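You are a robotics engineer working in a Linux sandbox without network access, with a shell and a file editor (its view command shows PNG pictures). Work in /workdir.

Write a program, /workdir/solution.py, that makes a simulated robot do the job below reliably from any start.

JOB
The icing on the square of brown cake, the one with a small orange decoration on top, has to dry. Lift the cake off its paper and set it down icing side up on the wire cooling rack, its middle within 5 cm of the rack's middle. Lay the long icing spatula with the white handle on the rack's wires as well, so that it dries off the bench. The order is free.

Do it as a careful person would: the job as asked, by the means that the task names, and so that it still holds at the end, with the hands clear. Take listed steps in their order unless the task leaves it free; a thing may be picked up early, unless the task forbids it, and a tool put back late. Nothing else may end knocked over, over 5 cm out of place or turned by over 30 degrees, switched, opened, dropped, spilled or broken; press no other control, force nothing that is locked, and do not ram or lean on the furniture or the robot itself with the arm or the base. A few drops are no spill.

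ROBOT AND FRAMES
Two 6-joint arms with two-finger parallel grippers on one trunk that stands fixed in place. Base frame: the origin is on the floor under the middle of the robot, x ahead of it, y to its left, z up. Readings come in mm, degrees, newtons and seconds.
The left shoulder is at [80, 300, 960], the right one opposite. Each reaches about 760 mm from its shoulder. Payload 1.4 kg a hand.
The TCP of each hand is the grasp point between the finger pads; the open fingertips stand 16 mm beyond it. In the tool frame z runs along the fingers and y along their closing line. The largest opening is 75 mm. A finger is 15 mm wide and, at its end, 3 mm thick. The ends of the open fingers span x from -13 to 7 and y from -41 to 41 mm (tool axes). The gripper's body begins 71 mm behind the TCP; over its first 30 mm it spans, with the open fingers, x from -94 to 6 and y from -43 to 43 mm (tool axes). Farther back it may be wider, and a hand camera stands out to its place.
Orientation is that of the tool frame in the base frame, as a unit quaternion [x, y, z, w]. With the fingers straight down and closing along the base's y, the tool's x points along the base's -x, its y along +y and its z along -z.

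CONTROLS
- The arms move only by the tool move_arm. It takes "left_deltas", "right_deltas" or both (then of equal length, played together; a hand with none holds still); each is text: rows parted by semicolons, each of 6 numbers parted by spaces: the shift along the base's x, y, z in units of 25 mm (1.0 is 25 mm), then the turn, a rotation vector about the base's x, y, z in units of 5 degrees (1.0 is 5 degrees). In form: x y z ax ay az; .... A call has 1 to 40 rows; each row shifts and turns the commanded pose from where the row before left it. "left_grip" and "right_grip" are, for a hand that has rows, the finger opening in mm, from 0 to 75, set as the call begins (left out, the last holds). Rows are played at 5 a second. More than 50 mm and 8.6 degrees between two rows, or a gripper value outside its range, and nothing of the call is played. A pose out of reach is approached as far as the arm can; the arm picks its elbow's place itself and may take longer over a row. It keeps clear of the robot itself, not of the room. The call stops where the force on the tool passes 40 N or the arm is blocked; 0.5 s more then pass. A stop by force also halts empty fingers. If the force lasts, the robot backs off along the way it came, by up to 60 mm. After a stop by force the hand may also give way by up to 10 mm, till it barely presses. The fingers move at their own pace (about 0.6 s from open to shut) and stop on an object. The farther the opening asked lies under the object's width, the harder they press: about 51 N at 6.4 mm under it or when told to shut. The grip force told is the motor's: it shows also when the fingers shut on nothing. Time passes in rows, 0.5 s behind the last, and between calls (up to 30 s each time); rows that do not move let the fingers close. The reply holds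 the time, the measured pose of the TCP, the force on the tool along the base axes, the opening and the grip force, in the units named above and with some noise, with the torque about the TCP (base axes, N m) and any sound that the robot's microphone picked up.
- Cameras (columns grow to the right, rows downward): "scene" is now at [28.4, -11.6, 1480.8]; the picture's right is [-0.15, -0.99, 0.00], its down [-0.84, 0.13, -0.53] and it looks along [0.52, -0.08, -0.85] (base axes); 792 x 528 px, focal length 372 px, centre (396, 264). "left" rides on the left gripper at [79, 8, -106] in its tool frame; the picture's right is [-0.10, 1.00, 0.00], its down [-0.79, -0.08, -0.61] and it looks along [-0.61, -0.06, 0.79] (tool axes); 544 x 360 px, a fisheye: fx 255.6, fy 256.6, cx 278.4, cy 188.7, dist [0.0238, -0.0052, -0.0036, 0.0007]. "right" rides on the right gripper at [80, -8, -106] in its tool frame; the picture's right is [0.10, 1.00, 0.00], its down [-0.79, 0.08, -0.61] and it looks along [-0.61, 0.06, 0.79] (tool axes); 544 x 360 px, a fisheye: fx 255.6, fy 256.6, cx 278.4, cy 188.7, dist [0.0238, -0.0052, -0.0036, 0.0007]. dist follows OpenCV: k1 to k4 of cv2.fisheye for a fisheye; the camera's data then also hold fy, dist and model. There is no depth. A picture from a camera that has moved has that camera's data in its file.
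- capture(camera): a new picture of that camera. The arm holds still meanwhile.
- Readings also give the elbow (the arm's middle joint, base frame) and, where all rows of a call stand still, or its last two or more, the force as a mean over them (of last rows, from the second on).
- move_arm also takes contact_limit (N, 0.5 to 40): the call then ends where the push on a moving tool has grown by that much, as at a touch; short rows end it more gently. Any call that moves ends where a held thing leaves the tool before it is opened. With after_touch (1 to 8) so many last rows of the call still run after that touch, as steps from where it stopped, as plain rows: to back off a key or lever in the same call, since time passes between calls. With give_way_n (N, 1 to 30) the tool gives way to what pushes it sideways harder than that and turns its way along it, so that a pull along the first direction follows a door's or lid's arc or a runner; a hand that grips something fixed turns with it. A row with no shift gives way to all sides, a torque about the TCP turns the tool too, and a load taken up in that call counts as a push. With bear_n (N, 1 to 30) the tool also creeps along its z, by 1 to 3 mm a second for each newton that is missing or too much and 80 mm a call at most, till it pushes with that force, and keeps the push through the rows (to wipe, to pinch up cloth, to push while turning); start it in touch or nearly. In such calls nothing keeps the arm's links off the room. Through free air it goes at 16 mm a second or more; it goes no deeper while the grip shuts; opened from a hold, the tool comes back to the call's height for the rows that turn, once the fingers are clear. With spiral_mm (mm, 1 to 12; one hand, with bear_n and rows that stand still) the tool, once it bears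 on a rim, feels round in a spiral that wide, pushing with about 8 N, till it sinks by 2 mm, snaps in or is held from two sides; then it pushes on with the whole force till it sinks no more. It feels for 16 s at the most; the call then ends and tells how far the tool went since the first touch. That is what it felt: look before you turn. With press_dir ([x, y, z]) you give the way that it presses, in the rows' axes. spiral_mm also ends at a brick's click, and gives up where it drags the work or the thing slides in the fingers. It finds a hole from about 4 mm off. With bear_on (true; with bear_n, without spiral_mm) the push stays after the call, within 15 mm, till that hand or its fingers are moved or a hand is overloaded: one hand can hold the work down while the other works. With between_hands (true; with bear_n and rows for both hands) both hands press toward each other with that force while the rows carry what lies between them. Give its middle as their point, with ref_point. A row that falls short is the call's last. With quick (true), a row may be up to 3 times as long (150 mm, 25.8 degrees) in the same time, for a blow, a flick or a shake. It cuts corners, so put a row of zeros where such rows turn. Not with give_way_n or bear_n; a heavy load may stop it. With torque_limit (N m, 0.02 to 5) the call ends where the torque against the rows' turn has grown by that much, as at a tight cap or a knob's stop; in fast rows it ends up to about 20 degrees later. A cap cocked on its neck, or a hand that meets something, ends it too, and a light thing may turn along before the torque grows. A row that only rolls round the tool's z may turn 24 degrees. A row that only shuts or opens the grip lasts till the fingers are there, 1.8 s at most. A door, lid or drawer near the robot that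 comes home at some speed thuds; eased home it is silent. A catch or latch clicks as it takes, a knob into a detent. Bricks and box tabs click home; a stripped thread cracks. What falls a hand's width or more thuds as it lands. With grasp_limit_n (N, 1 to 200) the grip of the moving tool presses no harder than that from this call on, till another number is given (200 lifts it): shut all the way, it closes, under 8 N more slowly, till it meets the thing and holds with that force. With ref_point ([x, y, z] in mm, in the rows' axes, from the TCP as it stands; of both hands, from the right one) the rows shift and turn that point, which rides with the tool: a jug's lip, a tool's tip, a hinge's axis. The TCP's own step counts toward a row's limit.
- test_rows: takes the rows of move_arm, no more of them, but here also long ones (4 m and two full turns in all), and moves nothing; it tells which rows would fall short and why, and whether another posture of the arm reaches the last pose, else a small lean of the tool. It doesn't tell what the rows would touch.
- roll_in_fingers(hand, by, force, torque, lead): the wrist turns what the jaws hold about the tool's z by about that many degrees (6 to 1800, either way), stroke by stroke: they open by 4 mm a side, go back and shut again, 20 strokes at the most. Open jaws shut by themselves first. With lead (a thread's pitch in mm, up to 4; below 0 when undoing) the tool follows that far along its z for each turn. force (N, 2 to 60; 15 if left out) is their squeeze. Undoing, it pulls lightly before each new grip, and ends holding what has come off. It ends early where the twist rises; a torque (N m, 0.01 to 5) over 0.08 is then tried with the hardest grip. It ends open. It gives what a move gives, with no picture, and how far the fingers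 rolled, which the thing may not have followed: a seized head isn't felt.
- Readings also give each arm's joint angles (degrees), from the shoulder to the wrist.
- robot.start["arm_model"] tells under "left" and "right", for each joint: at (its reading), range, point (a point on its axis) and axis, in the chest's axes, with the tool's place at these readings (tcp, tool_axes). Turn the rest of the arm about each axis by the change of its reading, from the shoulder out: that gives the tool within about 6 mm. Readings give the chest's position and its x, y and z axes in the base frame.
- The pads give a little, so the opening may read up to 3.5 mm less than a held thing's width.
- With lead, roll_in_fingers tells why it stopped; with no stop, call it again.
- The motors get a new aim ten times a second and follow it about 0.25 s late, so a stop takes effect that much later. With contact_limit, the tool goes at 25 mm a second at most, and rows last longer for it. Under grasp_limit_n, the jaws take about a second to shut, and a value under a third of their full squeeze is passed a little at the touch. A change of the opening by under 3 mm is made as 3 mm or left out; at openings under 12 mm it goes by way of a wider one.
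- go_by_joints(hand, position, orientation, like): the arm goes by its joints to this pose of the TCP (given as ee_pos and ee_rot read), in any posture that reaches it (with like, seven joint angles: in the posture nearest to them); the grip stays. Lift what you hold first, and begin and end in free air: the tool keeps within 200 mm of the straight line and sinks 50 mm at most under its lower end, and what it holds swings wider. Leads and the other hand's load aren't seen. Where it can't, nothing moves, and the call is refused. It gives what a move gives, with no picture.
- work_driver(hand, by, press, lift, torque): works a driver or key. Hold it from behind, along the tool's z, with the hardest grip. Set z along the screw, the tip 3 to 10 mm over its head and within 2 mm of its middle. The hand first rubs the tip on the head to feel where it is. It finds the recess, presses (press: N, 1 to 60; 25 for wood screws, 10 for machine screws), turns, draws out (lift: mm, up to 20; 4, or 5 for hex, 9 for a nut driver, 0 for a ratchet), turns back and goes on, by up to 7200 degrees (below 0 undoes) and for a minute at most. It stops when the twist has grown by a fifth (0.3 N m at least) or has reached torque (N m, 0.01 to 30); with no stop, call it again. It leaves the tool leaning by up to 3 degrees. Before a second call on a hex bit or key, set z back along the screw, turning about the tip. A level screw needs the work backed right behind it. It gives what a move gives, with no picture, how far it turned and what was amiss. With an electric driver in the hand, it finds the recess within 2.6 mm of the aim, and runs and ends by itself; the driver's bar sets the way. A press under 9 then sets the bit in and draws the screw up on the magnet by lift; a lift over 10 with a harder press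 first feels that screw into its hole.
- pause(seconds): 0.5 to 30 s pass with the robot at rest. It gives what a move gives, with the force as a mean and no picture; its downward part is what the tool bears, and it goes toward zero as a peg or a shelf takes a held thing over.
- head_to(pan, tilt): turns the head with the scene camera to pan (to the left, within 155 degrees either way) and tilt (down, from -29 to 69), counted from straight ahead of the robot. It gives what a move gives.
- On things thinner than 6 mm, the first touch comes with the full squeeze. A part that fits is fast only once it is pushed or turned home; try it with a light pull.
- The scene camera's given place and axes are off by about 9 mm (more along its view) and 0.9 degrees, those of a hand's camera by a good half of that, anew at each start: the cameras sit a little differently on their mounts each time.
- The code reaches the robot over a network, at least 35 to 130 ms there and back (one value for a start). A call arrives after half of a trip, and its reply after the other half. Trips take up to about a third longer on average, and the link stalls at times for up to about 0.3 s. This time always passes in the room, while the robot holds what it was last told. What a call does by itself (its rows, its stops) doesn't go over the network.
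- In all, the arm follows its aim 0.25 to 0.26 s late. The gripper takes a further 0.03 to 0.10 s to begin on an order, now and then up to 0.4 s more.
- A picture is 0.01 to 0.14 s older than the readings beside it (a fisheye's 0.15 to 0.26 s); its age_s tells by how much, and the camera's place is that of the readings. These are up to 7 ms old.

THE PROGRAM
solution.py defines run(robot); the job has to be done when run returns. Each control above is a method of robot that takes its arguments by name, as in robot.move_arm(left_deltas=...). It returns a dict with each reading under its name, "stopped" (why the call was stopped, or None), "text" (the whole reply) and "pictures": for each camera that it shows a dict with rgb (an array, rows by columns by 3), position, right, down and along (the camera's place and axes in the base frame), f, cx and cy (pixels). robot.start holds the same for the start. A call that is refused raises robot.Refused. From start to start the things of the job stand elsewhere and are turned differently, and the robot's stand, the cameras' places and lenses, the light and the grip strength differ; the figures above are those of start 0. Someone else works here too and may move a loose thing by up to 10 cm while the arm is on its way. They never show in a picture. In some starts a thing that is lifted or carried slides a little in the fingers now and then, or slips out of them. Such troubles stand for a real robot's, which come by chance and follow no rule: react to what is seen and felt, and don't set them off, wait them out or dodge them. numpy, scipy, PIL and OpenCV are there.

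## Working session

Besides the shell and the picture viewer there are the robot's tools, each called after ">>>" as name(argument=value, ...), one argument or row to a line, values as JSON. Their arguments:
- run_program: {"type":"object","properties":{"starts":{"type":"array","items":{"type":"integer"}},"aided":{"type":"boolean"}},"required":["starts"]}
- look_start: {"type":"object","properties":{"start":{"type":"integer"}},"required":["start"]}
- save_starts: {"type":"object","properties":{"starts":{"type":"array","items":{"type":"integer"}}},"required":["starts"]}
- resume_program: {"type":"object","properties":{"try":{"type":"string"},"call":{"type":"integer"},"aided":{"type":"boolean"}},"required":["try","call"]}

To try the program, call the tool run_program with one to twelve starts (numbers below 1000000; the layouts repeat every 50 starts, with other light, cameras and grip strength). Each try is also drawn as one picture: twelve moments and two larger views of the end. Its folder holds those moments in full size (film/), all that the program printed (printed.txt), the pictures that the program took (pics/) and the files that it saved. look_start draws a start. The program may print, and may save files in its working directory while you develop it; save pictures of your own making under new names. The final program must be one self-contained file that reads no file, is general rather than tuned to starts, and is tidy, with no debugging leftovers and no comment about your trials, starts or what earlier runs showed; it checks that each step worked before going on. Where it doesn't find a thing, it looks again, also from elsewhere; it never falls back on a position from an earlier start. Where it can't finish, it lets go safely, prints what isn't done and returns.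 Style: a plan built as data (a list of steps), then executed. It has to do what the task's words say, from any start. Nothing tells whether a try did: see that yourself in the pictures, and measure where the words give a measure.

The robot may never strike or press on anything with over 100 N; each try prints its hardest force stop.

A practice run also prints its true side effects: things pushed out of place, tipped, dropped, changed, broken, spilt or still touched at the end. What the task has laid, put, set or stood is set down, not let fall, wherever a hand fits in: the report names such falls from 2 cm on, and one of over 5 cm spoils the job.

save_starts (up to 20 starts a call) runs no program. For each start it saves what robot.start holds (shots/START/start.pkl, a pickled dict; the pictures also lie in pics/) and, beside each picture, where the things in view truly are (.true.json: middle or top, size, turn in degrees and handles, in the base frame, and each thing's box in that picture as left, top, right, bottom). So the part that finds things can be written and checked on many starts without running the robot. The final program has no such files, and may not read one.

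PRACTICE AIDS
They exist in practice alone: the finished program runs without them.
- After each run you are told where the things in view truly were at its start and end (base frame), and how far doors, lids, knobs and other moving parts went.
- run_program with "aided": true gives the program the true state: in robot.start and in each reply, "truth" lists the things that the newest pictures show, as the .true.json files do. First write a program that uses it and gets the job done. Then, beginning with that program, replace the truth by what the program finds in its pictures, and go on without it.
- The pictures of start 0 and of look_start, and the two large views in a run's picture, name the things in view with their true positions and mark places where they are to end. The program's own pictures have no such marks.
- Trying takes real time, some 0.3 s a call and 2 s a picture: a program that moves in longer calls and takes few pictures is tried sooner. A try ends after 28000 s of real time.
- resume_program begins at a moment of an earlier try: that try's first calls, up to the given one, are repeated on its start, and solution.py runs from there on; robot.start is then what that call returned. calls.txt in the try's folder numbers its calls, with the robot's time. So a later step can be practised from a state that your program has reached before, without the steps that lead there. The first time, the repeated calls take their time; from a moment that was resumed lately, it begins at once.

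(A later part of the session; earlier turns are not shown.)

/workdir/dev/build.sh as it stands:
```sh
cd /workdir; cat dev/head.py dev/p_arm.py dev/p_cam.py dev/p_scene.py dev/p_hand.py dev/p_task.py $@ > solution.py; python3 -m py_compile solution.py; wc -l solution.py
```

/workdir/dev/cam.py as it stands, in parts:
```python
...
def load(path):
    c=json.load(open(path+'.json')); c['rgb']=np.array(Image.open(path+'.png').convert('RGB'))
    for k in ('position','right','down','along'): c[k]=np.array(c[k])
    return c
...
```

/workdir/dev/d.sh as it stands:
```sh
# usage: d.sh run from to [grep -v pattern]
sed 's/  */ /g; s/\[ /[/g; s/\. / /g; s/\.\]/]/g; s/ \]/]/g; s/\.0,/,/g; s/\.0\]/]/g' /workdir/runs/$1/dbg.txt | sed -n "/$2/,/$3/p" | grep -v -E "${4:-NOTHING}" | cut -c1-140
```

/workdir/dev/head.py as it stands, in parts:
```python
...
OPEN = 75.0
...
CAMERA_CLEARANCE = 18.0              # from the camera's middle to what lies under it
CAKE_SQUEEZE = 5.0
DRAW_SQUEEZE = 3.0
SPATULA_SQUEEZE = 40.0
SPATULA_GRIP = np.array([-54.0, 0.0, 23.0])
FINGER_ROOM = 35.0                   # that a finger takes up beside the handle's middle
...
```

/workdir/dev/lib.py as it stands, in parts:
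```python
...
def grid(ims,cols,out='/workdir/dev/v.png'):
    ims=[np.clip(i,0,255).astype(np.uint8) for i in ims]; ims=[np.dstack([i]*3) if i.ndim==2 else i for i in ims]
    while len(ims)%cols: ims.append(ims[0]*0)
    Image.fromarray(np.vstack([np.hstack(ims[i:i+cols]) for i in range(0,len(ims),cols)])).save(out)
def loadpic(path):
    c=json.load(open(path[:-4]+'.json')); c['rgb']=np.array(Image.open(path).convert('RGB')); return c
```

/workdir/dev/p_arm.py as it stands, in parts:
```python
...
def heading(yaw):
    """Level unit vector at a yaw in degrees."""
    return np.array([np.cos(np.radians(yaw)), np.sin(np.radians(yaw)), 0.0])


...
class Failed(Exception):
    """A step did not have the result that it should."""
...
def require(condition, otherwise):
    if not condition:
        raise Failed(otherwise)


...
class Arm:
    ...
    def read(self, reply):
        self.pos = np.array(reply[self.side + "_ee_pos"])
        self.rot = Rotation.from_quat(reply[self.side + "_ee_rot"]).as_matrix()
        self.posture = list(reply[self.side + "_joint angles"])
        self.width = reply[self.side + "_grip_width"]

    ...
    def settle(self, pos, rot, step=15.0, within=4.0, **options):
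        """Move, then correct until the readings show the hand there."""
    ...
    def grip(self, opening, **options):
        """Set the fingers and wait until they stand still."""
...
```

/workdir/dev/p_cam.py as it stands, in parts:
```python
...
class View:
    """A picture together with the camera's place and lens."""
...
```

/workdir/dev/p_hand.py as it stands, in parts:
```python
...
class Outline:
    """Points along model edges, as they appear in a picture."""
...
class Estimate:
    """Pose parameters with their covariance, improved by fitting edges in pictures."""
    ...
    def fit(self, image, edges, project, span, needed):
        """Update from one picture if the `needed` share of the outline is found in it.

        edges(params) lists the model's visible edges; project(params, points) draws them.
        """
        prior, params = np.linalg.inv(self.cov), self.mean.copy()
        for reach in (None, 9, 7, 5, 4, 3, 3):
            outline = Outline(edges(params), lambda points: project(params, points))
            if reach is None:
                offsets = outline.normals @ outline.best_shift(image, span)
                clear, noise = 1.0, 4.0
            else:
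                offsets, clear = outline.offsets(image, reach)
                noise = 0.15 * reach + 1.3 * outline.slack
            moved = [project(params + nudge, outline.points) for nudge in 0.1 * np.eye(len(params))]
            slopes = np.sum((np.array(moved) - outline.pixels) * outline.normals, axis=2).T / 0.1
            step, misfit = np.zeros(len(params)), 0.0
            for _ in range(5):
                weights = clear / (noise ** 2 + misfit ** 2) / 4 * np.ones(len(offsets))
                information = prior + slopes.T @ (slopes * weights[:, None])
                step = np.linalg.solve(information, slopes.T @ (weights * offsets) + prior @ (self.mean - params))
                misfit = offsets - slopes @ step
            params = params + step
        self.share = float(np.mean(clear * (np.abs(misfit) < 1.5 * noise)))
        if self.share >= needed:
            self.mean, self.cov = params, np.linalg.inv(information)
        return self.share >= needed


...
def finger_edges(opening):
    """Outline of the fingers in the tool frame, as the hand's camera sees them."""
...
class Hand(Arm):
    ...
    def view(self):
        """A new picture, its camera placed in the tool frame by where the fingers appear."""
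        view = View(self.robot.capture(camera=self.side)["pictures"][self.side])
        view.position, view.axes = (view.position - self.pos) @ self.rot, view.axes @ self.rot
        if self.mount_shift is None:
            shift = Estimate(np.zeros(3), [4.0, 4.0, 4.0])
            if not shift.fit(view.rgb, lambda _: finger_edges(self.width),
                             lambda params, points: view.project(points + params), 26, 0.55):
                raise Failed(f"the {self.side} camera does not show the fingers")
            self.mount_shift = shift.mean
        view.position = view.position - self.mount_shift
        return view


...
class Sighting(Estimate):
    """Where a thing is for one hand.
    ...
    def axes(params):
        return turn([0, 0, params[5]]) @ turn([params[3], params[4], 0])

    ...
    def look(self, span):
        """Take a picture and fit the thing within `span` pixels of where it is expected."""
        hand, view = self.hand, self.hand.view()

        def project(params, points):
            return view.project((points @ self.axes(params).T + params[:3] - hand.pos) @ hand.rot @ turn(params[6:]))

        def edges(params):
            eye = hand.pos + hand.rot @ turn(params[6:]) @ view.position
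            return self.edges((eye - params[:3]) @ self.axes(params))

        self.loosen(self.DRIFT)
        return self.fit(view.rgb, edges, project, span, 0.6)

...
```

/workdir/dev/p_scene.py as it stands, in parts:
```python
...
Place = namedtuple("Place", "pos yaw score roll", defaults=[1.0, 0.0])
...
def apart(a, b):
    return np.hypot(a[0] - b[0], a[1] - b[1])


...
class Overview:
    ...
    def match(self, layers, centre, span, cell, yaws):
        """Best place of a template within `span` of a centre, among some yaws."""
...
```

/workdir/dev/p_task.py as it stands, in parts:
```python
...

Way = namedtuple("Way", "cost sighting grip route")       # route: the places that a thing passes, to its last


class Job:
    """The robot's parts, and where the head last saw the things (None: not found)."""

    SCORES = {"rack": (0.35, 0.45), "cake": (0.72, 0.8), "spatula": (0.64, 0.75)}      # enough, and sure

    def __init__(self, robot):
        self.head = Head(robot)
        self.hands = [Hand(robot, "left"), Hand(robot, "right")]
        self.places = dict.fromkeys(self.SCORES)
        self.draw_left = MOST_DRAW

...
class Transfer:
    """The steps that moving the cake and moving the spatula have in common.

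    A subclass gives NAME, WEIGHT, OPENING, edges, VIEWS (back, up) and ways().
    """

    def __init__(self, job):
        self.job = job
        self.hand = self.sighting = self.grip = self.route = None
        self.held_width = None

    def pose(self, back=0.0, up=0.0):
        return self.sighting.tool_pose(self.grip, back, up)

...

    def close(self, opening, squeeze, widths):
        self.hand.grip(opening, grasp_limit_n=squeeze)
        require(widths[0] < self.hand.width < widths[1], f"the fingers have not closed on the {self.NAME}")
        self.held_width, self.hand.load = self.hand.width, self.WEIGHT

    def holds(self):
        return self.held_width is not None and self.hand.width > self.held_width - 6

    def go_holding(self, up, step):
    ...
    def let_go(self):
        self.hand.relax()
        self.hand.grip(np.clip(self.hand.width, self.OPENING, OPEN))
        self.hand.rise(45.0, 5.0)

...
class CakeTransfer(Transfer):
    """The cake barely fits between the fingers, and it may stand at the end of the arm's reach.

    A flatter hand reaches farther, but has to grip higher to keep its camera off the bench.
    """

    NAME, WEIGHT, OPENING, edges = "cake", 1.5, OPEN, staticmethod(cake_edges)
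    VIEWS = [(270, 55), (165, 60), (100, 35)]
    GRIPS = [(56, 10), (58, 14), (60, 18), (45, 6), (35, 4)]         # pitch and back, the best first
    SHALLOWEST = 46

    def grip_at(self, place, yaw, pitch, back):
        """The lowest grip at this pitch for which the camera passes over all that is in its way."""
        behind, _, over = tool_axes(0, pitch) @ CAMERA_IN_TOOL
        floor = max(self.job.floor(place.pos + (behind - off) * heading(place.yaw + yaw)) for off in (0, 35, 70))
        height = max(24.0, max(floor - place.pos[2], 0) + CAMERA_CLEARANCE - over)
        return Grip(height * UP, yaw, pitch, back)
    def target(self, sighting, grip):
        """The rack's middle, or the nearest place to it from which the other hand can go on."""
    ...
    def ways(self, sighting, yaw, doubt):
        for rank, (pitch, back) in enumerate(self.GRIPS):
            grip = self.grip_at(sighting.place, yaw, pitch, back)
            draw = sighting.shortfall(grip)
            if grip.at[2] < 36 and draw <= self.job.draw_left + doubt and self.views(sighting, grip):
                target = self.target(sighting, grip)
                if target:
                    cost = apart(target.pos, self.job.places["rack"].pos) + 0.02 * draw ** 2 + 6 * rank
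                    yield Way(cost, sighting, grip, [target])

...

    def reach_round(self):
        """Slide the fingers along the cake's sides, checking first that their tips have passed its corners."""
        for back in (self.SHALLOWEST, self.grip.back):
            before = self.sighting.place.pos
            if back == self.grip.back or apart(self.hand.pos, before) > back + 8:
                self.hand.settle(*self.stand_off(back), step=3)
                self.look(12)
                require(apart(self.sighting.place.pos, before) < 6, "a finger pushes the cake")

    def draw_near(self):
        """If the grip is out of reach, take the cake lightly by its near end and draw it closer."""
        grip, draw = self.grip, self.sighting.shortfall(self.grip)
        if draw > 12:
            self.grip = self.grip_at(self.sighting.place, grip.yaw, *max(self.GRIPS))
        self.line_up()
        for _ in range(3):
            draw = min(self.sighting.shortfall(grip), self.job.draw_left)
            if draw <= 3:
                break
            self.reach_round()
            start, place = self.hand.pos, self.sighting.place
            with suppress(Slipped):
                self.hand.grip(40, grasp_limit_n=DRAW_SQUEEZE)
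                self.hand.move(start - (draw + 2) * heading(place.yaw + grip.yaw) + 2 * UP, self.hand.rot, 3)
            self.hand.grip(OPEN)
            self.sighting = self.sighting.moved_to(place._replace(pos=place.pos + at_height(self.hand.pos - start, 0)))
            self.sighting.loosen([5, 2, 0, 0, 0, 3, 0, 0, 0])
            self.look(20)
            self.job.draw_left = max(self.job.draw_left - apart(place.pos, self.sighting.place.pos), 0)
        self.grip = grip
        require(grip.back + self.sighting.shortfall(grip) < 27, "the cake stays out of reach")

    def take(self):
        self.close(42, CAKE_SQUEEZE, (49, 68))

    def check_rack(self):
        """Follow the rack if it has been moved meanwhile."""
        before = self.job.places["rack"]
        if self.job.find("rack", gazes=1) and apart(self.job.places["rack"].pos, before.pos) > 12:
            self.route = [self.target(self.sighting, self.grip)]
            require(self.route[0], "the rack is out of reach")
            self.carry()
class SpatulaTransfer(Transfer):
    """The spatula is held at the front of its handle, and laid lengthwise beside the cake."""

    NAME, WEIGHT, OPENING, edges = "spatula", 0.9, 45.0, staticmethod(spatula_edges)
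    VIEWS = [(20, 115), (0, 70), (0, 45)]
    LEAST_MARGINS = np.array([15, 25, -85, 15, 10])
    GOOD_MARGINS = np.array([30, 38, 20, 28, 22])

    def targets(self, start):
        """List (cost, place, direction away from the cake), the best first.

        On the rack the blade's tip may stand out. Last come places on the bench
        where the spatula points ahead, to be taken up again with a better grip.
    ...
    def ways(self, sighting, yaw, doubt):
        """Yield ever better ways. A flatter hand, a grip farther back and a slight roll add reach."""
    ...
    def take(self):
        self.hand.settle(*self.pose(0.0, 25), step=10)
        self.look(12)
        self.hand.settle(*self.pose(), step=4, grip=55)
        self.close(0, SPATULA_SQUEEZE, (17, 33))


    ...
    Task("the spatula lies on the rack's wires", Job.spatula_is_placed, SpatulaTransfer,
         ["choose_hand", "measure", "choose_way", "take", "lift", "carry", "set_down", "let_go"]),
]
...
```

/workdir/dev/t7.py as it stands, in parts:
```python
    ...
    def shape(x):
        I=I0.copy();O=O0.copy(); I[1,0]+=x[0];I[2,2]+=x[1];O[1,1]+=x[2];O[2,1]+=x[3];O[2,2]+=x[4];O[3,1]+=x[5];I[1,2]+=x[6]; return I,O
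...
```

```bash
cd /workdir; cat >> dev/lib.py <<'E'
def cam_in_tool(s,side):
    d=pickle.load(open(f'/workdir/shots/{s}/start.pkl','rb')); v=View(d['pictures'][side])
    pos=np.array(d[side+'_ee_pos']); rot=Rotation.from_quat(d[side+'_ee_rot']).as_matrix()
    return (v.position-pos)@rot, v.axes@rot
def toolview(path):
    s=int(path.split('_start')[1].split('/')[0]); side='left' if 'left' in path else 'right'
    p,a=cam_in_tool(s,side); v=View(loadpic(path))
    U,_,Vt=np.linalg.svd(v.axes.T@a); rot=U@Vt; pos=v.position-rot@p
    v.position,v.axes=p,a
    return v,pos,rot
def draw(rgb,px,col=(0,255,0),z=2):
    im=cv2.resize(np.clip(rgb,0,255).astype(np.uint8),None,fx=z,fy=z,interpolation=cv2.INTER_CUBIC) if rgb.shape[1]<600 else rgb
    for p in px: cv2.circle(im,(int((p[0]+.5)*z),int((p[1]+.5)*z)),1,col,-1)
    return im
E
cat > dev/t24.py <<'E'
exec(open('dev/lib.py').read())
ims=[]
for r in sorted(glob.glob('runs/014_*')):
  for side in ('left','right'):
    for f in sorted(glob.glob(r+f'/pics/*{side}.png'))[1:4]:
        v,pos,rot=toolview(f); e=Estimate(np.zeros(3),[4,4,4.])
        e.fit(v.rgb,lambda _:finger_edges(75),lambda p,P:v.project(P+p),26,0)
        print(f[9:],round(e.share,2),e.mean)
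        if '34/pics/054' in f or '34/pics/069' in f:
            im=draw(v.rgb,Outline(finger_edges(75),lambda P:v.project(P+e.mean)).pixels)
            ims.append(draw(im,Outline(finger_edges(75),v.project).pixels,(255,0,0))[250:,:])
grid(ims,1)
E
python3 dev/t24.py
```

```text
start15/pics/014_left.png 0.99 [3.59 4.94 0.06]
start15/pics/017_left.png 0.99 [3.59 4.95 0.03]
start15/pics/019_left.png 0.99 [3.6  4.94 0.01]
start15/pics/075_right.png 0.99 [ 2.28 -3.03 -1.54]
start15/pics/079_right.png 0.97 [ 2.32 -3.02 -1.7 ]
start15/pics/082_right.png 0.96 [ 2.27 -3.02 -1.8 ]
start24/pics/014_left.png 0.99 [-7.74 -1.1  -5.38]
start24/pics/017_left.png 0.99 [-7.75 -1.1  -5.3 ]
start24/pics/019_left.png 0.99 [-7.76 -1.1  -5.31]
start24/pics/067_right.png 1.0 [-6.75 -5.05  5.72]
start24/pics/070_right.png 0.97 [-6.76 -5.05  5.74]
start24/pics/072_right.png 0.95 [-6.74 -5.04  5.7 ]
start27/pics/014_left.png 0.99 [ 2.11  1.33 -0.41]
start27/pics/017_left.png 1.0 [ 2.07  1.33 -0.44]
start27/pics/019_left.png 1.0 [ 2.12  1.33 -0.45]
start27/pics/066_right.png 0.79 [-8.76  3.84  0.01]
start27/pics/080_right.png 0.78 [-8.59  3.83 -0.44]
start27/pics/094_right.png 0.79 [-8.63  3.84 -0.25]
start34/pics/014_left.png 1.0 [-9.64 -3.63  5.04]
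start34/pics/017_left.png 1.0 [-9.61 -3.62  5.02]
start34/pics/019_left.png 1.0 [-9.6  -3.63  5.01]
start34/pics/054_right.png 0.49 [ -0.01 -11.52   0.19]
start34/pics/069_right.png 0.94 [  8.31  -7.08 -13.06]
start34/pics/072_right.png 0.95 [  8.31  -7.07 -13.12]
start6/pics/014_left.png 0.99 [ 5.26  1.7  -2.79]
start6/pics/017_left.png 0.99 [ 5.28  1.7  -2.84]
start6/pics/019_left.png 0.99 [ 5.28  1.7  -2.79]
start6/pics/062_right.png 0.93 [ 3.8   0.67 -4.5 ]
start6/pics/065_right.png 0.92 [ 3.82  0.67 -4.53]
start6/pics/067_right.png 0.92 [ 3.83  0.68 -4.49]
start8/pics/014_left.png 0.99 [-2.84 -0.26 -5.23]
start8/pics/017_left.png 0.99 [-2.85 -0.27 -5.2 ]
start8/pics/019_left.png 0.99 [-2.83 -0.26 -5.23]
start8/pics/099_right.png 0.98 [ 0.29 -0.01  3.62]
start8/pics/102_right.png 0.97 [ 0.19 -0.03  3.89]
start8/pics/104_right.png 0.97 [ 0.22 -0.04  3.84]
```

View /workdir/dev/v.png

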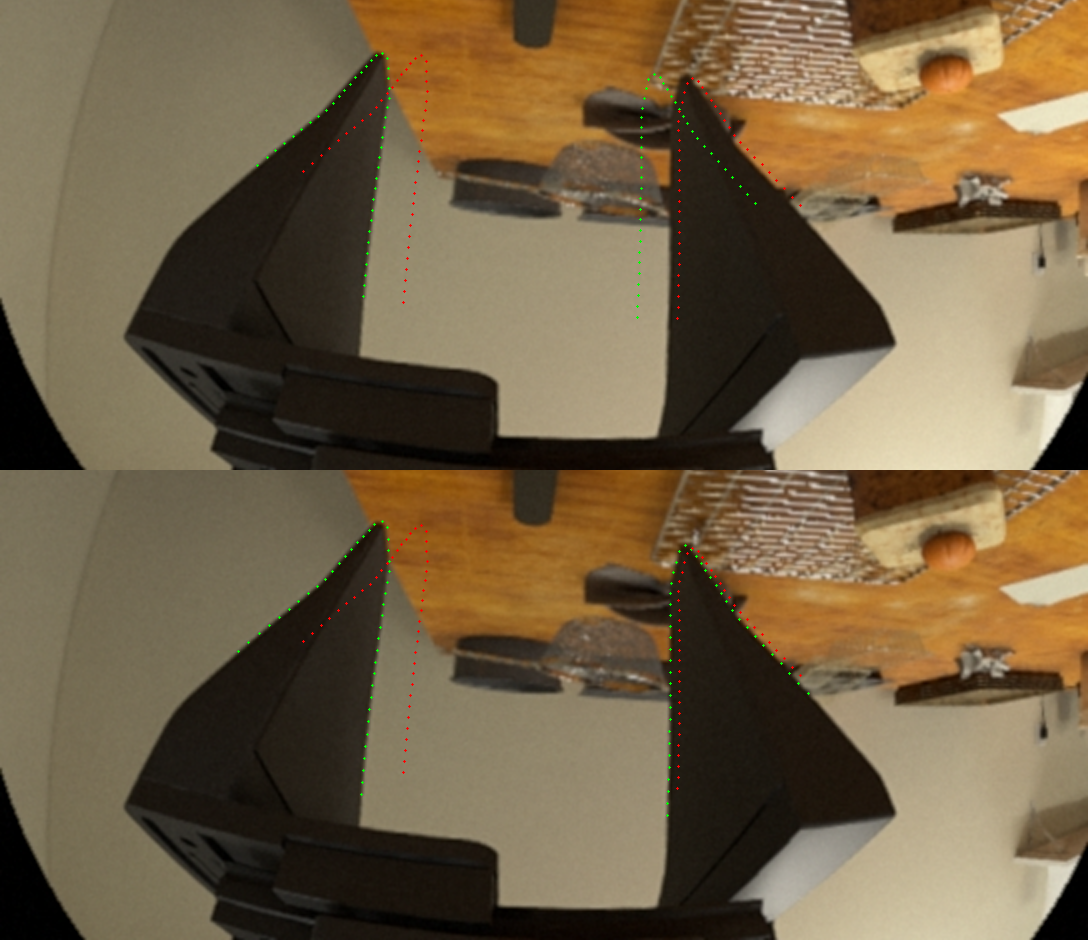

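```bash
cd /workdir; python3 - <<'E'
p='dev/p_hand.py'; s=open(p).read()
s=s.replace("""            shift = Estimate(np.zeros(3), [4.0, 4.0, 4.0])
            if not shift.fit(view.rgb, lambda _: finger_edges(self.width),
                             lambda params, points: view.project(points + params), 26, 0.55):
                raise Failed(f"the {self.side} camera does not show the fingers")
            self.mount_shift = shift.mean
""","""            shifts = [Estimate(depth * view.axes[2], [5.0, 5.0, 5.0]) for depth in (-14, -7, 0, 7, 14)]
            shifts = [shift for shift in shifts
                      if shift.fit(view.rgb, lambda _: finger_edges(self.width),
                                   lambda params, points: view.project(points + params), 26, 0.65)]
            require(shifts, f"the {self.side} camera does not show the fingers")
            self.mount_shift = max(shifts, key=lambda shift: shift.share).mean
""")
s=s.replace("""        self.share = float(np.mean(clear * (np.abs(misfit) < 1.5 * noise)))
""","""        shown = np.all((outline.pixels > 3) & (outline.pixels < np.array(image.shape[1::-1]) - 4), axis=1)
        self.share = float(np.mean(shown * clear * (np.abs(misfit) < 1.5 * noise)) / max(shown.mean(), 0.4))
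""")
open(p,'w').write(s)
E
cat >> dev/lib.py <<'E'
import re
def looks(run):
    pics=sorted(f for f in glob.glob(run+'/pics/*.png') if 'scene' not in f and '/000_' not in f)
    L=[]; kind=None
    for l in open(run+'/dbg.txt'):
        if l.startswith('   way'): kind=spatula_edges if 'at=array([-' in l.replace(' ','') else cake_edges
        m=re.match(r'\s+look (\d+) ([\d.]+) \[(.*?)\]',l)
        if m: L.append((int(m[1]),float(m[2]),np.array(m[3].split(),float),kind))
    return [(f,*l) for f,l in zip(pics,L)] if len(pics)==len(L) else []
class FakeHand:
    def __init__(s,f):
        s.v,s.pos,s.rot=toolview(f); key=f.split('/pics')[0]+f[-8:]
        if key not in FakeHand.m:
            es=[Estimate(d*s.v.axes[2],[5,5,5.]) for d in (-14,-7,0,7,14)]
            for e in es: e.fit(s.v.rgb,lambda _:finger_edges(75),lambda p,P:s.v.project(P+p),26,0)
            FakeHand.m[key]=max(es,key=lambda e:e.share).mean
        s.v.position=s.v.position-FakeHand.m[key]
    m={}
    def view(s): return s.v
E
cat > dev/t25.py <<'E'
exec(open('dev/lib.py').read())
rng=np.random.default_rng(0); res={}
for r in sorted(glob.glob('runs/014_*')):
    prev=-9
    for f,n,sh,mean,kind in looks(r):
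        h=FakeHand(f); first=n-prev>8; prev=n; span=60 if first else 20
        def go(off,yaw):
            s=Sighting(h,kind,Place(mean[:3]+off,mean[5]+yaw)); s.mean[6:]=mean[6:]
            if not first: s.cov=np.diag(np.square([3,3,3,.3,.3,1,1,1,1]))
            s.look(span); return s.share, apart(s.mean,mean)
        key=(kind.__name__,first)
        res.setdefault(key,[[],[]])[0].append(go(0,0)[0])
        for k in range(4):
            sh,d=go(rng.uniform(40,100)*heading(rng.uniform(0,360)),rng.normal()*10)
            if d>15: res[key][1].append(sh)
for k,(a,b) in res.items(): print(k,'true',np.percentile(a,[0,5,25,50]),'false',np.percentile(b,[50,90,97,100]),len(a),len(b))
E
python3 dev/t25.py
```

```text
('cake_edges', True) true [0.85 0.85 0.87 1.  ] false [0.73 0.97 1.   1.  ] 9 20
('cake_edges', False) true [0.56 0.59 0.75 0.88] false [0.41 0.58 0.65 0.73] 58 232
('spatula_edges', True) true [0.92 0.95 1.   1.  ] false [0.54 0.96 0.96 0.97] 9 28
('spatula_edges', False) true [0.67 0.69 0.87 0.94] false [0.19 0.47 0.64 0.77] 12 48
```

```bash
cd /workdir; python3 - <<'E'
p='dev/p_task.py'; s=open(p).read()
s=s.replace('''    A subclass gives NAME, WEIGHT, OPENING, edges, VIEWS (back, up) and ways().
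''','''    A subclass gives the thing's NAME, WEIGHT and edges, the VIEWS (back, up) from
    which to measure it, how the FINGERS treat it, and the ways() to move it.
''')
s=s.replace("        self.held_width = None\n\n    def pose","        self.holding = False\n\n    def pose")
s=s.replace('''    def close(self, opening, squeeze, widths):
        self.hand.grip(opening, grasp_limit_n=squeeze)
        require(widths[0] < self.hand.width < widths[1], f"the fingers have not closed on the {self.NAME}")
        self.held_width, self.hand.load = self.hand.width, self.WEIGHT

    def holds(self):
        return self.held_width is not None and self.hand.width > self.held_width - 6
''','''    def take(self):
        self.hand.grip(self.FINGERS.shut, grasp_limit_n=self.FINGERS.squeeze)
        require(self.FINGERS.least < self.hand.width < self.FINGERS.most,
                f"the fingers have not closed on the {self.NAME}")
        self.holding, self.hand.load = True, self.WEIGHT

    def holds(self):
        return self.holding and self.hand.width > self.FINGERS.shut + 3
''')
s=s.replace("                self.held_width = None\n                return","                self.holding = False\n                return")
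s=s.replace("np.clip(self.hand.width, self.OPENING, OPEN)","np.clip(self.hand.width, self.FINGERS.open, OPEN)")
s=s.replace('''    NAME, WEIGHT, OPENING, edges = "cake", 1.5, OPEN, staticmethod(cake_edges)
''','''    NAME, WEIGHT, edges = "cake", 1.5, staticmethod(cake_edges)
    FINGERS = Fingers(open=OPEN, shut=40, squeeze=5, least=49, most=68)
''')
s=s.replace('''    NAME, WEIGHT, OPENING, edges = "spatula", 0.9, 45.0, staticmethod(spatula_edges)
''','''    NAME, WEIGHT, edges = "spatula", 0.9, staticmethod(spatula_edges)
    FINGERS = Fingers(open=45, shut=0, squeeze=40, least=17, most=33)
''')
s=s.replace("GRIPS = [(56, 10), (58, 14), (60, 18), (45, 6), (35, 4)] ","GRIPS = [(45, 6), (56, 10), (58, 14), (60, 18), (35, 4)] ")
s=s.replace('''    def take(self):
        self.close(42, CAKE_SQUEEZE, (49, 68))

''','')
s=s.replace('''    def take(self):
        self.hand.settle(*self.pose(0.0, 25), step=10)''','''    def reach_round(self):
        self.hand.settle(*self.pose(0.0, 25), step=10)''')
s=s.replace('''        self.close(0, SPATULA_SQUEEZE, (17, 33))
''','')
s=s.replace('self.hand.grip(40, grasp_limit_n=DRAW_SQUEEZE)','self.hand.grip(self.FINGERS.shut, grasp_limit_n=DRAW_SQUEEZE)')
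s=s.replace('["choose_hand", "measure", "choose_way", "take", "lift"','["choose_hand", "measure", "choose_way", "reach_round", "take", "lift"')
s=s.replace('''

class Job:''','''
Fingers = namedtuple("Fingers", "open shut squeeze least most")     # least, most: their width on a good hold


class Job:''',1).replace('to its last\n\nFingers','to its last\nFingers')
open(p,'w').write(s)
p='dev/head.py'; s=open(p).read()
s=s.replace("CAKE_SQUEEZE = 5.0\n","").replace("SPATULA_SQUEEZE = 40.0\n","")
open(p,'w').write(s)
p='dev/p_hand.py'; s=open(p).read()
s=s.replace("project, span, 0.6)","project, span, 0.55)")
open(p,'w').write(s)
E
sed -n 1,14p dev/p_task.py; grep -n "held_width\|OPENING\|_SQUEEZE" dev/p_*.py dev/head.py; sh dev/build.sh dev/x_dbg.py; python3 dev/t19.py | cut -c1-60
```

```text
# --------------------------------------------------------------- the steps

Way = namedtuple("Way", "cost sighting grip route")       # route: the places that a thing passes, to its last
Fingers = namedtuple("Fingers", "open shut squeeze least most")     # least, most: their width on a good hold


class Job:
    """The robot's parts, and where the head last saw the things (None: not found)."""

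    SCORES = {"rack": (0.35, 0.45), "cake": (0.72, 0.8), "spatula": (0.64, 0.75)}      # enough, and sure

    def __init__(self, robot):
dev/p_task.py:252:                self.hand.grip(self.FINGERS.shut, grasp_limit_n=DRAW_SQUEEZE)
dev/head.py:37:DRAW_SQUEEZE = 3.0
1080 solution.py
6 l p58 h30 draw 10 miss 0 0.8s | r -54.0 (0, 51) 10 2 -1->-
8 l p58 h30 draw 14 miss 0 0.3s | r -54.0 (0, 51) 10 2 -20->
12 l p56 h25 draw 20 miss 0 0.4s | r -54.0 (0, 44) 10 2 3->-
14 l p56 h25 draw 20 miss 0 0.3s | r -54.0 (0, 51) 0 2 17->1
15 l p60 h34 draw 15 miss 57 then r p45 draw 10 3.4s | r -54
16 l p56 h25 draw 0 miss 0 0.3s | r -54.0 (0, 51) 0 2 -7->-3
22 l p56 h25 draw 20 miss 0 0.3s | r -54.0 (0, 51) 0 2 3->-3
24 l p56 h25 draw 20 miss 0 0.3s | r -54.0 (0, 51) -10 2 -2-
27 l p56 h25 draw 20 miss 0 0.3s | r -54.0 (180, 51) 0 2 -10
28 l p56 h25 draw 20 miss 0 0.3s | r -54.0 (0, 35) 10 2 -14-
30 l p56 h25 draw 0 miss 0 0.3s | r -54.0 (0, 44) 0 2 -11->-
31 l p58 h30 draw 14 miss 0 0.3s | r -54.0 (0, 51) 0 2 -8->6
34 l p60 h34 draw 0 miss 23 1.3s | r -54.0 (0, 35) 0 2 3->9 
```

```bash
cd /workdir; python3 - <<'E'
p='dev/p_task.py'; s=open(p).read()
s=s.replace("GRIPS = [(45, 6), (56, 10), (58, 14), (60, 18), (35, 4)]         # pitch and back, the best first","GRIPS = {(45, 6): 0, (56, 10): 0.2, (58, 14): 6, (60, 18): 12, (35, 4): 18}      # (pitch, back): cost")
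s=s.replace("for rank, (pitch, back) in enumerate(self.GRIPS):","for (pitch, back), cost in self.GRIPS.items():")
s=s.replace("""cost = apart(target.pos, self.job.places["rack"].pos) + 0.02 * draw ** 2 + 6 * rank""","""cost += apart(target.pos, self.job.places["rack"].pos) + 0.02 * draw ** 2""")
open(p,'w').write(s)
E
sh dev/build.sh dev/x_dbg.py; python3 dev/t19.py | cut -c1-60 | sed -n 4,5p
```

```text
1080 solution.py
14 l p58 h30 draw 10 miss 0 0.3s | r -54.0 (0, 51) 0 2 17->1
15 l p60 h34 draw 15 miss 57 then r p56 draw 0 3.2s | r -54.
```

```bash
cd /workdir; sed -i 's/(58, 14): 6, (60, 18): 12, (35, 4): 18/(58, 14): 7, (60, 18): 14, (35, 4): 20/' dev/p_task.py; sh dev/build.sh dev/x_dbg.py
```

```text
1080 solution.py
```

>>> run_program(
  starts=[6,8,15,27,34,24],
  aided=true,
)

```text
start 6: the program ran to its end; ended at 342 s after 130 calls; force stops 0; side effects: none; picture: runs/015_start6/film.png
truly, at the start (base frame, mm): pumpkin cake middle [773.0, 353.0, 925.0]; cooling rack top [666.0, -46.0, 918.0], turned 118.0 degrees; icing spatula middle [570.0, -346.0, 915.0], turned -1.0 degrees; flour sack middle [455.0, 540.0, 553.0], turned -90.0 degrees; cooling rack middle [666.0, -46.0, 909.0], turned 118.0 degrees
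truly, at the end (base frame, mm): pumpkin cake middle [680.0, -55.0, 942.0]; cooling rack top [666.0, -46.0, 918.0], turned 118.0 degrees; icing spatula middle [658.0, -170.0, 933.0], turned -43.0 degrees; cinnamon roll middle [502.0, 739.0, 929.0]
measure: the left hand does not get to its place
measure: the left hand does not get to its place
measure: the left hand does not get to its place
measure: the left hand does not get to its place
done: the cake stands icing side up on the middle of the rack
NOT done: the spatula lies on the rack's wires

start 8: the program ran to its end; ended at 238 s after 167 calls; force stops 0; side effects: none; picture: runs/015_start8/film.png
truly, at the start (base frame, mm): pumpkin cake middle [773.0, 403.0, 925.0]; cooling rack top [621.0, 49.0, 918.0], turned 110.0 degrees; icing spatula middle [552.0, -288.0, 915.0], turned -20.0 degrees; cooling rack middle [621.0, 49.0, 909.0], turned 110.0 degrees
truly, at the end (base frame, mm): pumpkin cake middle [765.0, 398.0, 925.0]; cooling rack top [621.0, 49.0, 918.0], turned 110.0 degrees; icing spatula middle [541.0, 42.0, 933.0], turned 99.0 degrees; cinnamon roll middle [502.0, 789.0, 929.0]
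draw_near: the cake stays out of reach
choose_way: no hand can bring the cake onto the rack
choose_way: no hand can bring the cake onto the rack
choose_way: no hand can bring the cake onto the rack
choose_way: no hand can bring the cake onto the rack
NOT done: the cake stands icing side up on the middle of the rack
done: the spatula lies on the rack's wires

start 15: the program ran to its end; ended at 200 s after 128 calls; force stops 0; side effects: none; picture: runs/015_start15/film.png
truly, at the start (base frame, mm): pumpkin cake middle [773.0, 203.0, 925.0]; cooling rack top [663.0, -167.0, 918.0], turned 165.0 degrees; icing spatula middle [570.0, -402.0, 915.0], turned -3.0 degrees; cinnamon roll middle [502.0, 589.0, 929.0]; flour sack middle [455.0, 390.0, 553.0], turned -90.0 degrees; cooling rack middle [663.0, -167.0, 909.0], turned 165.0 degrees
truly, at the end (base frame, mm): pumpkin cake middle [653.0, -161.0, 942.0]; cooling rack top [663.0, -167.0, 918.0], turned 165.0 degrees; icing spatula middle [642.0, -253.0, 933.0], turned -14.0 degrees; cinnamon roll middle [502.0, 589.0, 929.0]; cinnamon roll middle [505.0, 733.0, 929.0]
choose_way: no hand can bring the cake onto the rack
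done: the cake stands icing side up on the middle of the rack
done: the spatula lies on the rack's wires

start 27: the program ran to its end; ended at 136 s after 82 calls; force stops 0; side effects: none; picture: runs/015_start27/film.png
truly, at the start (base frame, mm): pumpkin cake middle [773.0, 303.0, 925.0]; cooling rack top [619.0, -11.0, 918.0], turned 94.0 degrees; icing spatula middle [408.0, -333.0, 915.0], turned -100.0 degrees; flour sack middle [455.0, 490.0, 553.0], turned -90.0 degrees; cooling rack middle [619.0, -11.0, 909.0], turned 94.0 degrees; cinnamon roll middle [502.0, 689.0, 929.0]
truly, at the end (base frame, mm): pumpkin cake middle [615.0, -8.0, 942.0]; cooling rack top [619.0, -11.0, 918.0], turned 94.0 degrees; icing spatula middle [516.0, -37.0, 933.0], turned -86.0 degrees; cinnamon roll middle [502.0, 689.0, 929.0]
done: the cake stands icing side up on the middle of the rack
done: the spatula lies on the rack's wires

start 34: the program ran to its end; ended at 112 s after 69 calls; force stops 0; side effects: none; picture: runs/015_start34/film.png
truly, at the start (base frame, mm): pumpkin cake middle [773.0, 303.0, 925.0]; cooling rack top [666.0, -102.0, 918.0], turned -171.0 degrees; icing spatula middle [665.0, -316.0, 915.0], turned 3.0 degrees; flour sack middle [455.0, 490.0, 553.0], turned -90.0 degrees; cooling rack middle [666.0, -102.0, 909.0], turned -171.0 degrees; cinnamon roll middle [502.0, 689.0, 929.0]
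truly, at the end (base frame, mm): pumpkin cake middle [661.0, -101.0, 942.0]; cooling rack top [666.0, -102.0, 918.0], turned -171.0 degrees; icing spatula middle [685.0, -186.0, 933.0], turned 4.0 degrees; cinnamon roll middle [502.0, 689.0, 929.0]
done: the cake stands icing side up on the middle of the rack
done: the spatula lies on the rack's wires

start 24: the program ran to its end; ended at 162 s after 103 calls; force stops 0; side effects: none; picture: runs/015_start24/film.png
truly, at the start (base frame, mm): pumpkin cake middle [773.0, 303.0, 925.0]; cooling rack top [562.0, -51.0, 918.0], turned -100.0 degrees; icing spatula middle [657.0, -295.0, 915.0], turned -2.0 degrees; cooling rack middle [562.0, -51.0, 909.0], turned -100.0 degrees; flour sack middle [455.0, 490.0, 553.0], turned -90.0 degrees; icing crumb middle [686.0, 501.0, 901.0], turned -10.0 degrees; cinnamon roll middle [502.0, 689.0, 929.0]
truly, at the end (base frame, mm): pumpkin cake middle [570.0, -54.0, 942.0]; cooling rack top [562.0, -51.0, 918.0], turned -100.0 degrees; icing spatula middle [652.0, -66.0, 933.0], turned 68.0 degrees; cinnamon roll middle [502.0, 689.0, 929.0]
done: the cake stands icing side up on the middle of the rack
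done: the spatula lies on the rack's wires
```

```bash
cd /workdir; sh dev/d.sh 015_start8 ^CHOOSE_WAY ^GIVE_UP | head -42; echo; sh dev/d.sh 015_start6 "way right" ^GIVE_UP | head -48
```

```text
CHOOSE_WAY call 17 {'cake': [773, 403, 925], 'tula': [552, -288, 915]}
 way left Grip(at=array([0 , 0 , 34.3]), yaw=0, pitch=60, back=18) ['[613.5 42.5 918] -25 s1.00']
DRAW_NEAR call 17 
 mv 18 l [715.3 390.3 922.2] err [1.2 2.5 3.7] [-0.1 -0.3 0.1] el 54.6 w 74.9 0.28
 mv 19 l [714.8 389.3 920.7] err [0.3 0.7 1.9] [0.2 -0.1 0.2] el 55.6 w 74.9 0.28
 look 20 0.89 [777.4 397.9 886.9 -0 -0.2 10.4 1.3 -3.2 1.3] rel [-62.6 3.5 36] [773, 403, 925]
 mv 21 l [717.3 386.9 921.9] err [0.3 -0.1 1.5] [-0 0.3 -0.1] el 53.9 w 74.9 0.29
 look 22 0.91 [778.3 397.8 886.7 -0 -0.2 10.4 1.3 -3.1 1.3] rel [-61.6 0.2 36.9] [773, 403, 925]
 mv 23 l [732.9 389.4 920.9] err [0.9 1.5 1.5] [0.2 0.1 0.1] el 42.7 w 74.9 0.28
 look 24 0.90 [779.8 399.2 887.3 -0 -0.2 10.5 1.2 -3.1 1.3] rel [-46.6 0.2 35.3] [773, 403, 925]
 mv 25 l [745.3 392.8 921.5] err [0.7 1.6 2.9] [0.1 0.1 0.1] el 26.7 w 74.9 0.25
 look 26 0.86 [782.1 401.2 883.1 -0.1 -0.2 10.6 1.2 -2.7 1.2] rel [-36.6 -0.1 41.4] [773, 403, 925]
 grip (40,) 54.2
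 mv 29 l [728.3 391.1 926.4] err [0.4 -1.4 -8.4] [-0.1 0.8 -0] el 44.6 w 49.4 0.24
 grip (75,) 74.9
 look 32 0.79 [772.5 395.7 887.4 0 0 11.8 1.1 -2.5 1.2] rel [-44.1 3.7 31.4] [766, 402, 925]
 mv 33 l [746.1 390.2 921.7] err [0.5 1.2 1.4] [0.3 -0.2 -0.1] el 30.2 w 74.9 0.27
 look 34 0.73 [776.7 394.1 888.8 0 0 11 1.2 -2.7 1.3] rel [-30.1 3 34.3] [766, 402, 925]
 grip (40,) 57.8
 mv 37 l [735.8 389.3 925.1] err [2.5 0.4 -5.3] [0.1 -0.2 -0.1] el 41.2 w 54.2 0.27
 grip (75,) 74.9
 look 40 0.73 [772.3 392 887.8 -0 -0 11.1 1.2 -2.7 1.3] rel [-34.3 4.2 32] [765, 401, 925]
 mv 41 l [745.8 386.8 922.1] err [1.4 -0.1 -0.6] [-0.1 0.2 -0.3] el 28.6 w 74.9 0.29
 look 42 0.75 [775.9 391 888.9 -0 0 11 1.2 -2.9 1.4] rel [-29 1.3 32.6] [765, 401, 925]
 grip (40,) 57.8
 mv 45 l [736.4 384.6 923.5] err [2.9 0.4 -5.2] [-0.2 -0.4 -0] el 40.8 w 52.8 0.29
 grip (75,) 74.9
 look 48 0.77 [772.5 387.5 888 -0 -0 12.7 1.2 -3 1.5] rel [-34.2 4.4 28.9] [765, 398, 925]
FAILED
GIVE_UP call 48 {'cake': [765, 398, 925], 'tula': [552, -288, 915]}
CHOOSE_WAY call 66 {'cake': [765, 398, 925], 'tula': [552, -288, 915]}
FAILED
GIVE_UP call 66 
CHOOSE_WAY call 84 {'cake': [765, 398, 925], 'tula': [552, -288, 915]}
FAILED
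GIVE_UP call 84 
CHOOSE_WAY call 102 {'cake': [765, 398, 925], 'tula': [552, -288, 915]}
FAILED
GIVE_UP call 102 
CHOOSE_WAY call 120 {'cake': [765, 398, 925], 'tula': [552, -288, 915]}
FAILED
GIVE_UP call 120 

 way right Grip(at=array([-54., 0., 23]), yaw=0, pitch=51, back=0.0) ['[655.9 -168.9 918] 323 s1.00', '[674 -144.9 918] 323 s1.00']
MEASURE call 44 
 mv 45 r [511 -353.2 1050] err [-1.9 -1.3 0.5] [0.1 0.4 0] el 95.4 w 75.0 0.32
 mv 46 r [511 -353.2 1038] err [-2.3 -0.5 -4.8] [0.1 0.6 -0.2] el 99.2 w 75.0 0.35
 mv 47 r [511.9 -353 1039.9] err [-0.6 0 0.2] [0.1 0.2 0] el 97.7 w 75.0 0.36
 look 48 0.92 [562 -348.3 910 0 -0 -2.4 0.2 2.9 -1.2] rel [-50.4 -6.8 130.1] [570, -346, 915]
 spat [584 -355 900] -1 s0.95
 mv 50 r [508 -346 1003] err [-0.9 0 0.3] [-0.3 0.1 0.1] el 110.8 w 75.0 0.34
 look 51 1.00 [562.3 -346.9 908.4 0 -0 -2.5 0.1 3.3 -1.1] rel [-55.2 -1.5 95] [570, -346, 915]
 mv 52 r [508.4 -344.5 976.3] err [-1.2 0.8 -1.2] [0.1 -0 0.2] el 116.4 w 75.0 0.33
 look 53 0.90 [563.4 -347.2 907.2 0 -0.1 -2.6 0.1 3.6 -1.2] rel [-56.2 1 68] [570, -346, 915]
 learn [584 -355 900] [563.4 -347.2 900] [-2.6 2.3 -3.1 0.3 0.7 -0.7]
 rack [662.5 -45.5 918] 118 s0.79
 cake [673.9 -51.9 918] 150 s0.93
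 spat [568 -349.5 900] -1 s0.87
CHOOSE_WAY call 54 {'cake': [680, -54, 942], 'tula': [570, -346, 915]}
 way right Grip(at=array([-54., 0., 23]), yaw=0, pitch=44, back=0.0) ['[633.1 -183.9 918] 316 s1.00', '[653.9 -162.3 918] 316 s1.00']
REACH_ROUND call 54 
 mv 55 r [509.4 -344.7 955.1] err [-0.8 1 -1.3] [0 0 -0] el 111.3 w 75.0 0.27
 look 56 0.89 [564.6 -347.1 905.8 0 -0.1 -2.7 0.3 3.7 -1.3] rel [-56.1 0.8 48] [570, -346, 915]
 mv 57 r [510.7 -344.6 928.8] err [0.6 -1.6 -1.3] [0 0.3 -0.1] el 114.5 w 54.9 0.23
TAKE call 57 {'cake': [680, -54, 942], 'tula': [570, -346, 915]}
 grip (0,) 27.3
LIFT call 59 {'cake': [680, -54, 942], 'tula': [570, -345, 915]}
 mv 60 r [510.7 -344.6 973.8] err [0.4 1.3 -1.5] [0.1 0.5 0.1] el 107.2 w 27.3 0.22
CARRY call 60 {'cake': [680, -54, 942], 'tula': [569, -345, 960]}
 mv 61 r [591.5 -149.3 973.5] err [-0.1 0.4 -1.1] [0.3 0.2 0.2] el 55.7 w 27.0 0.27
 mv 62 r [612.3 -127.7 973.5] err [0.6 2.3 -0.2] [0.6 -0.2 0.2] el 34.0 w 27.0 0.25
SET_DOWN call 62 {'cake': [680, -54, 942], 'tula': [655, -171, 965]}
 mv 63 r [612.3 -127.7 946.5] err [1 2.1 3.5] [0.6 -0.2 0.2] el 43.9 w 27.0 0.25
 mv 64 r [612.3 -127.7 942.5] err [1.5 1.7 6.7] [0.6 -0.6 0.3] el 45.4 w 27.0 0.25
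 mv 65 r [612.3 -127.7 938.5] err [2.5 2.2 7.4] [0.9 -1 0.3] el 47.4 w 27.0 0.25
 mv 66 r [612.3 -127.7 934.5] err [3.3 2.2 10.5] [0.9 -1.4 0.2] el 47.8 w 27.0 0.25
LET_GO call 66 {'cake': [680, -54, 942], 'tula': [659, -170, 935]}
 grip (np.float64(45.0),) 45.0
 mv 70 r [618 -125.5 991.4] err [-0.3 0.6 1.7] [0.1 -0.3 0.1] el 30.0 w 45.0 0.25
SURVEY call 70 {'cake': [680, -55, 942], 'tula': [658, -170, 933]}
 mv 71 r [617.7 -124.9 1050] err [-20.2 -8.5 -24] [-0.7 1.8 -0.1] el 14.5 w 45.0 0.25
 mv 72 r [240 -460 1050] err [1.7 0.5 2] [0.2 0 0] el 95.1 w 75.0 0.36
 rack [662.5 -45.5 918] 118 s0.73
 cake [673.9 -51.9 918] 150 s0.94
 spat [106.5 -320 900] 89 s0.77
CHOOSE_HAND call 74 {'cake': [680, -55, 942], 'tula': [658, -170, 933]}
 way left Grip(at=array([-54., 0., 23]), yaw=180, pitch=51, back=0.0) ['[514.3 -22.4 918] 118 s1.00', '[540.8 -8.3 918] 118 s1.00']
MEASURE call 74 
 mv 75 l [106.6 -313 1050] err [19.6 94.6 1.4] [2.3 4.9 15.3] el 71.6 w 74.7 0.50
 mv 76 l [106.6 -313 1038] err [11.9 93.5 -1.3] [2.8 4.9 14.2] el 74.4 w 74.7 0.50
 mv 77 l [103.6 -316 1038.5] err [11.9 94.7 -1.3] [2.7 5 14.5] el 74.1 w 74.7 0.50
```

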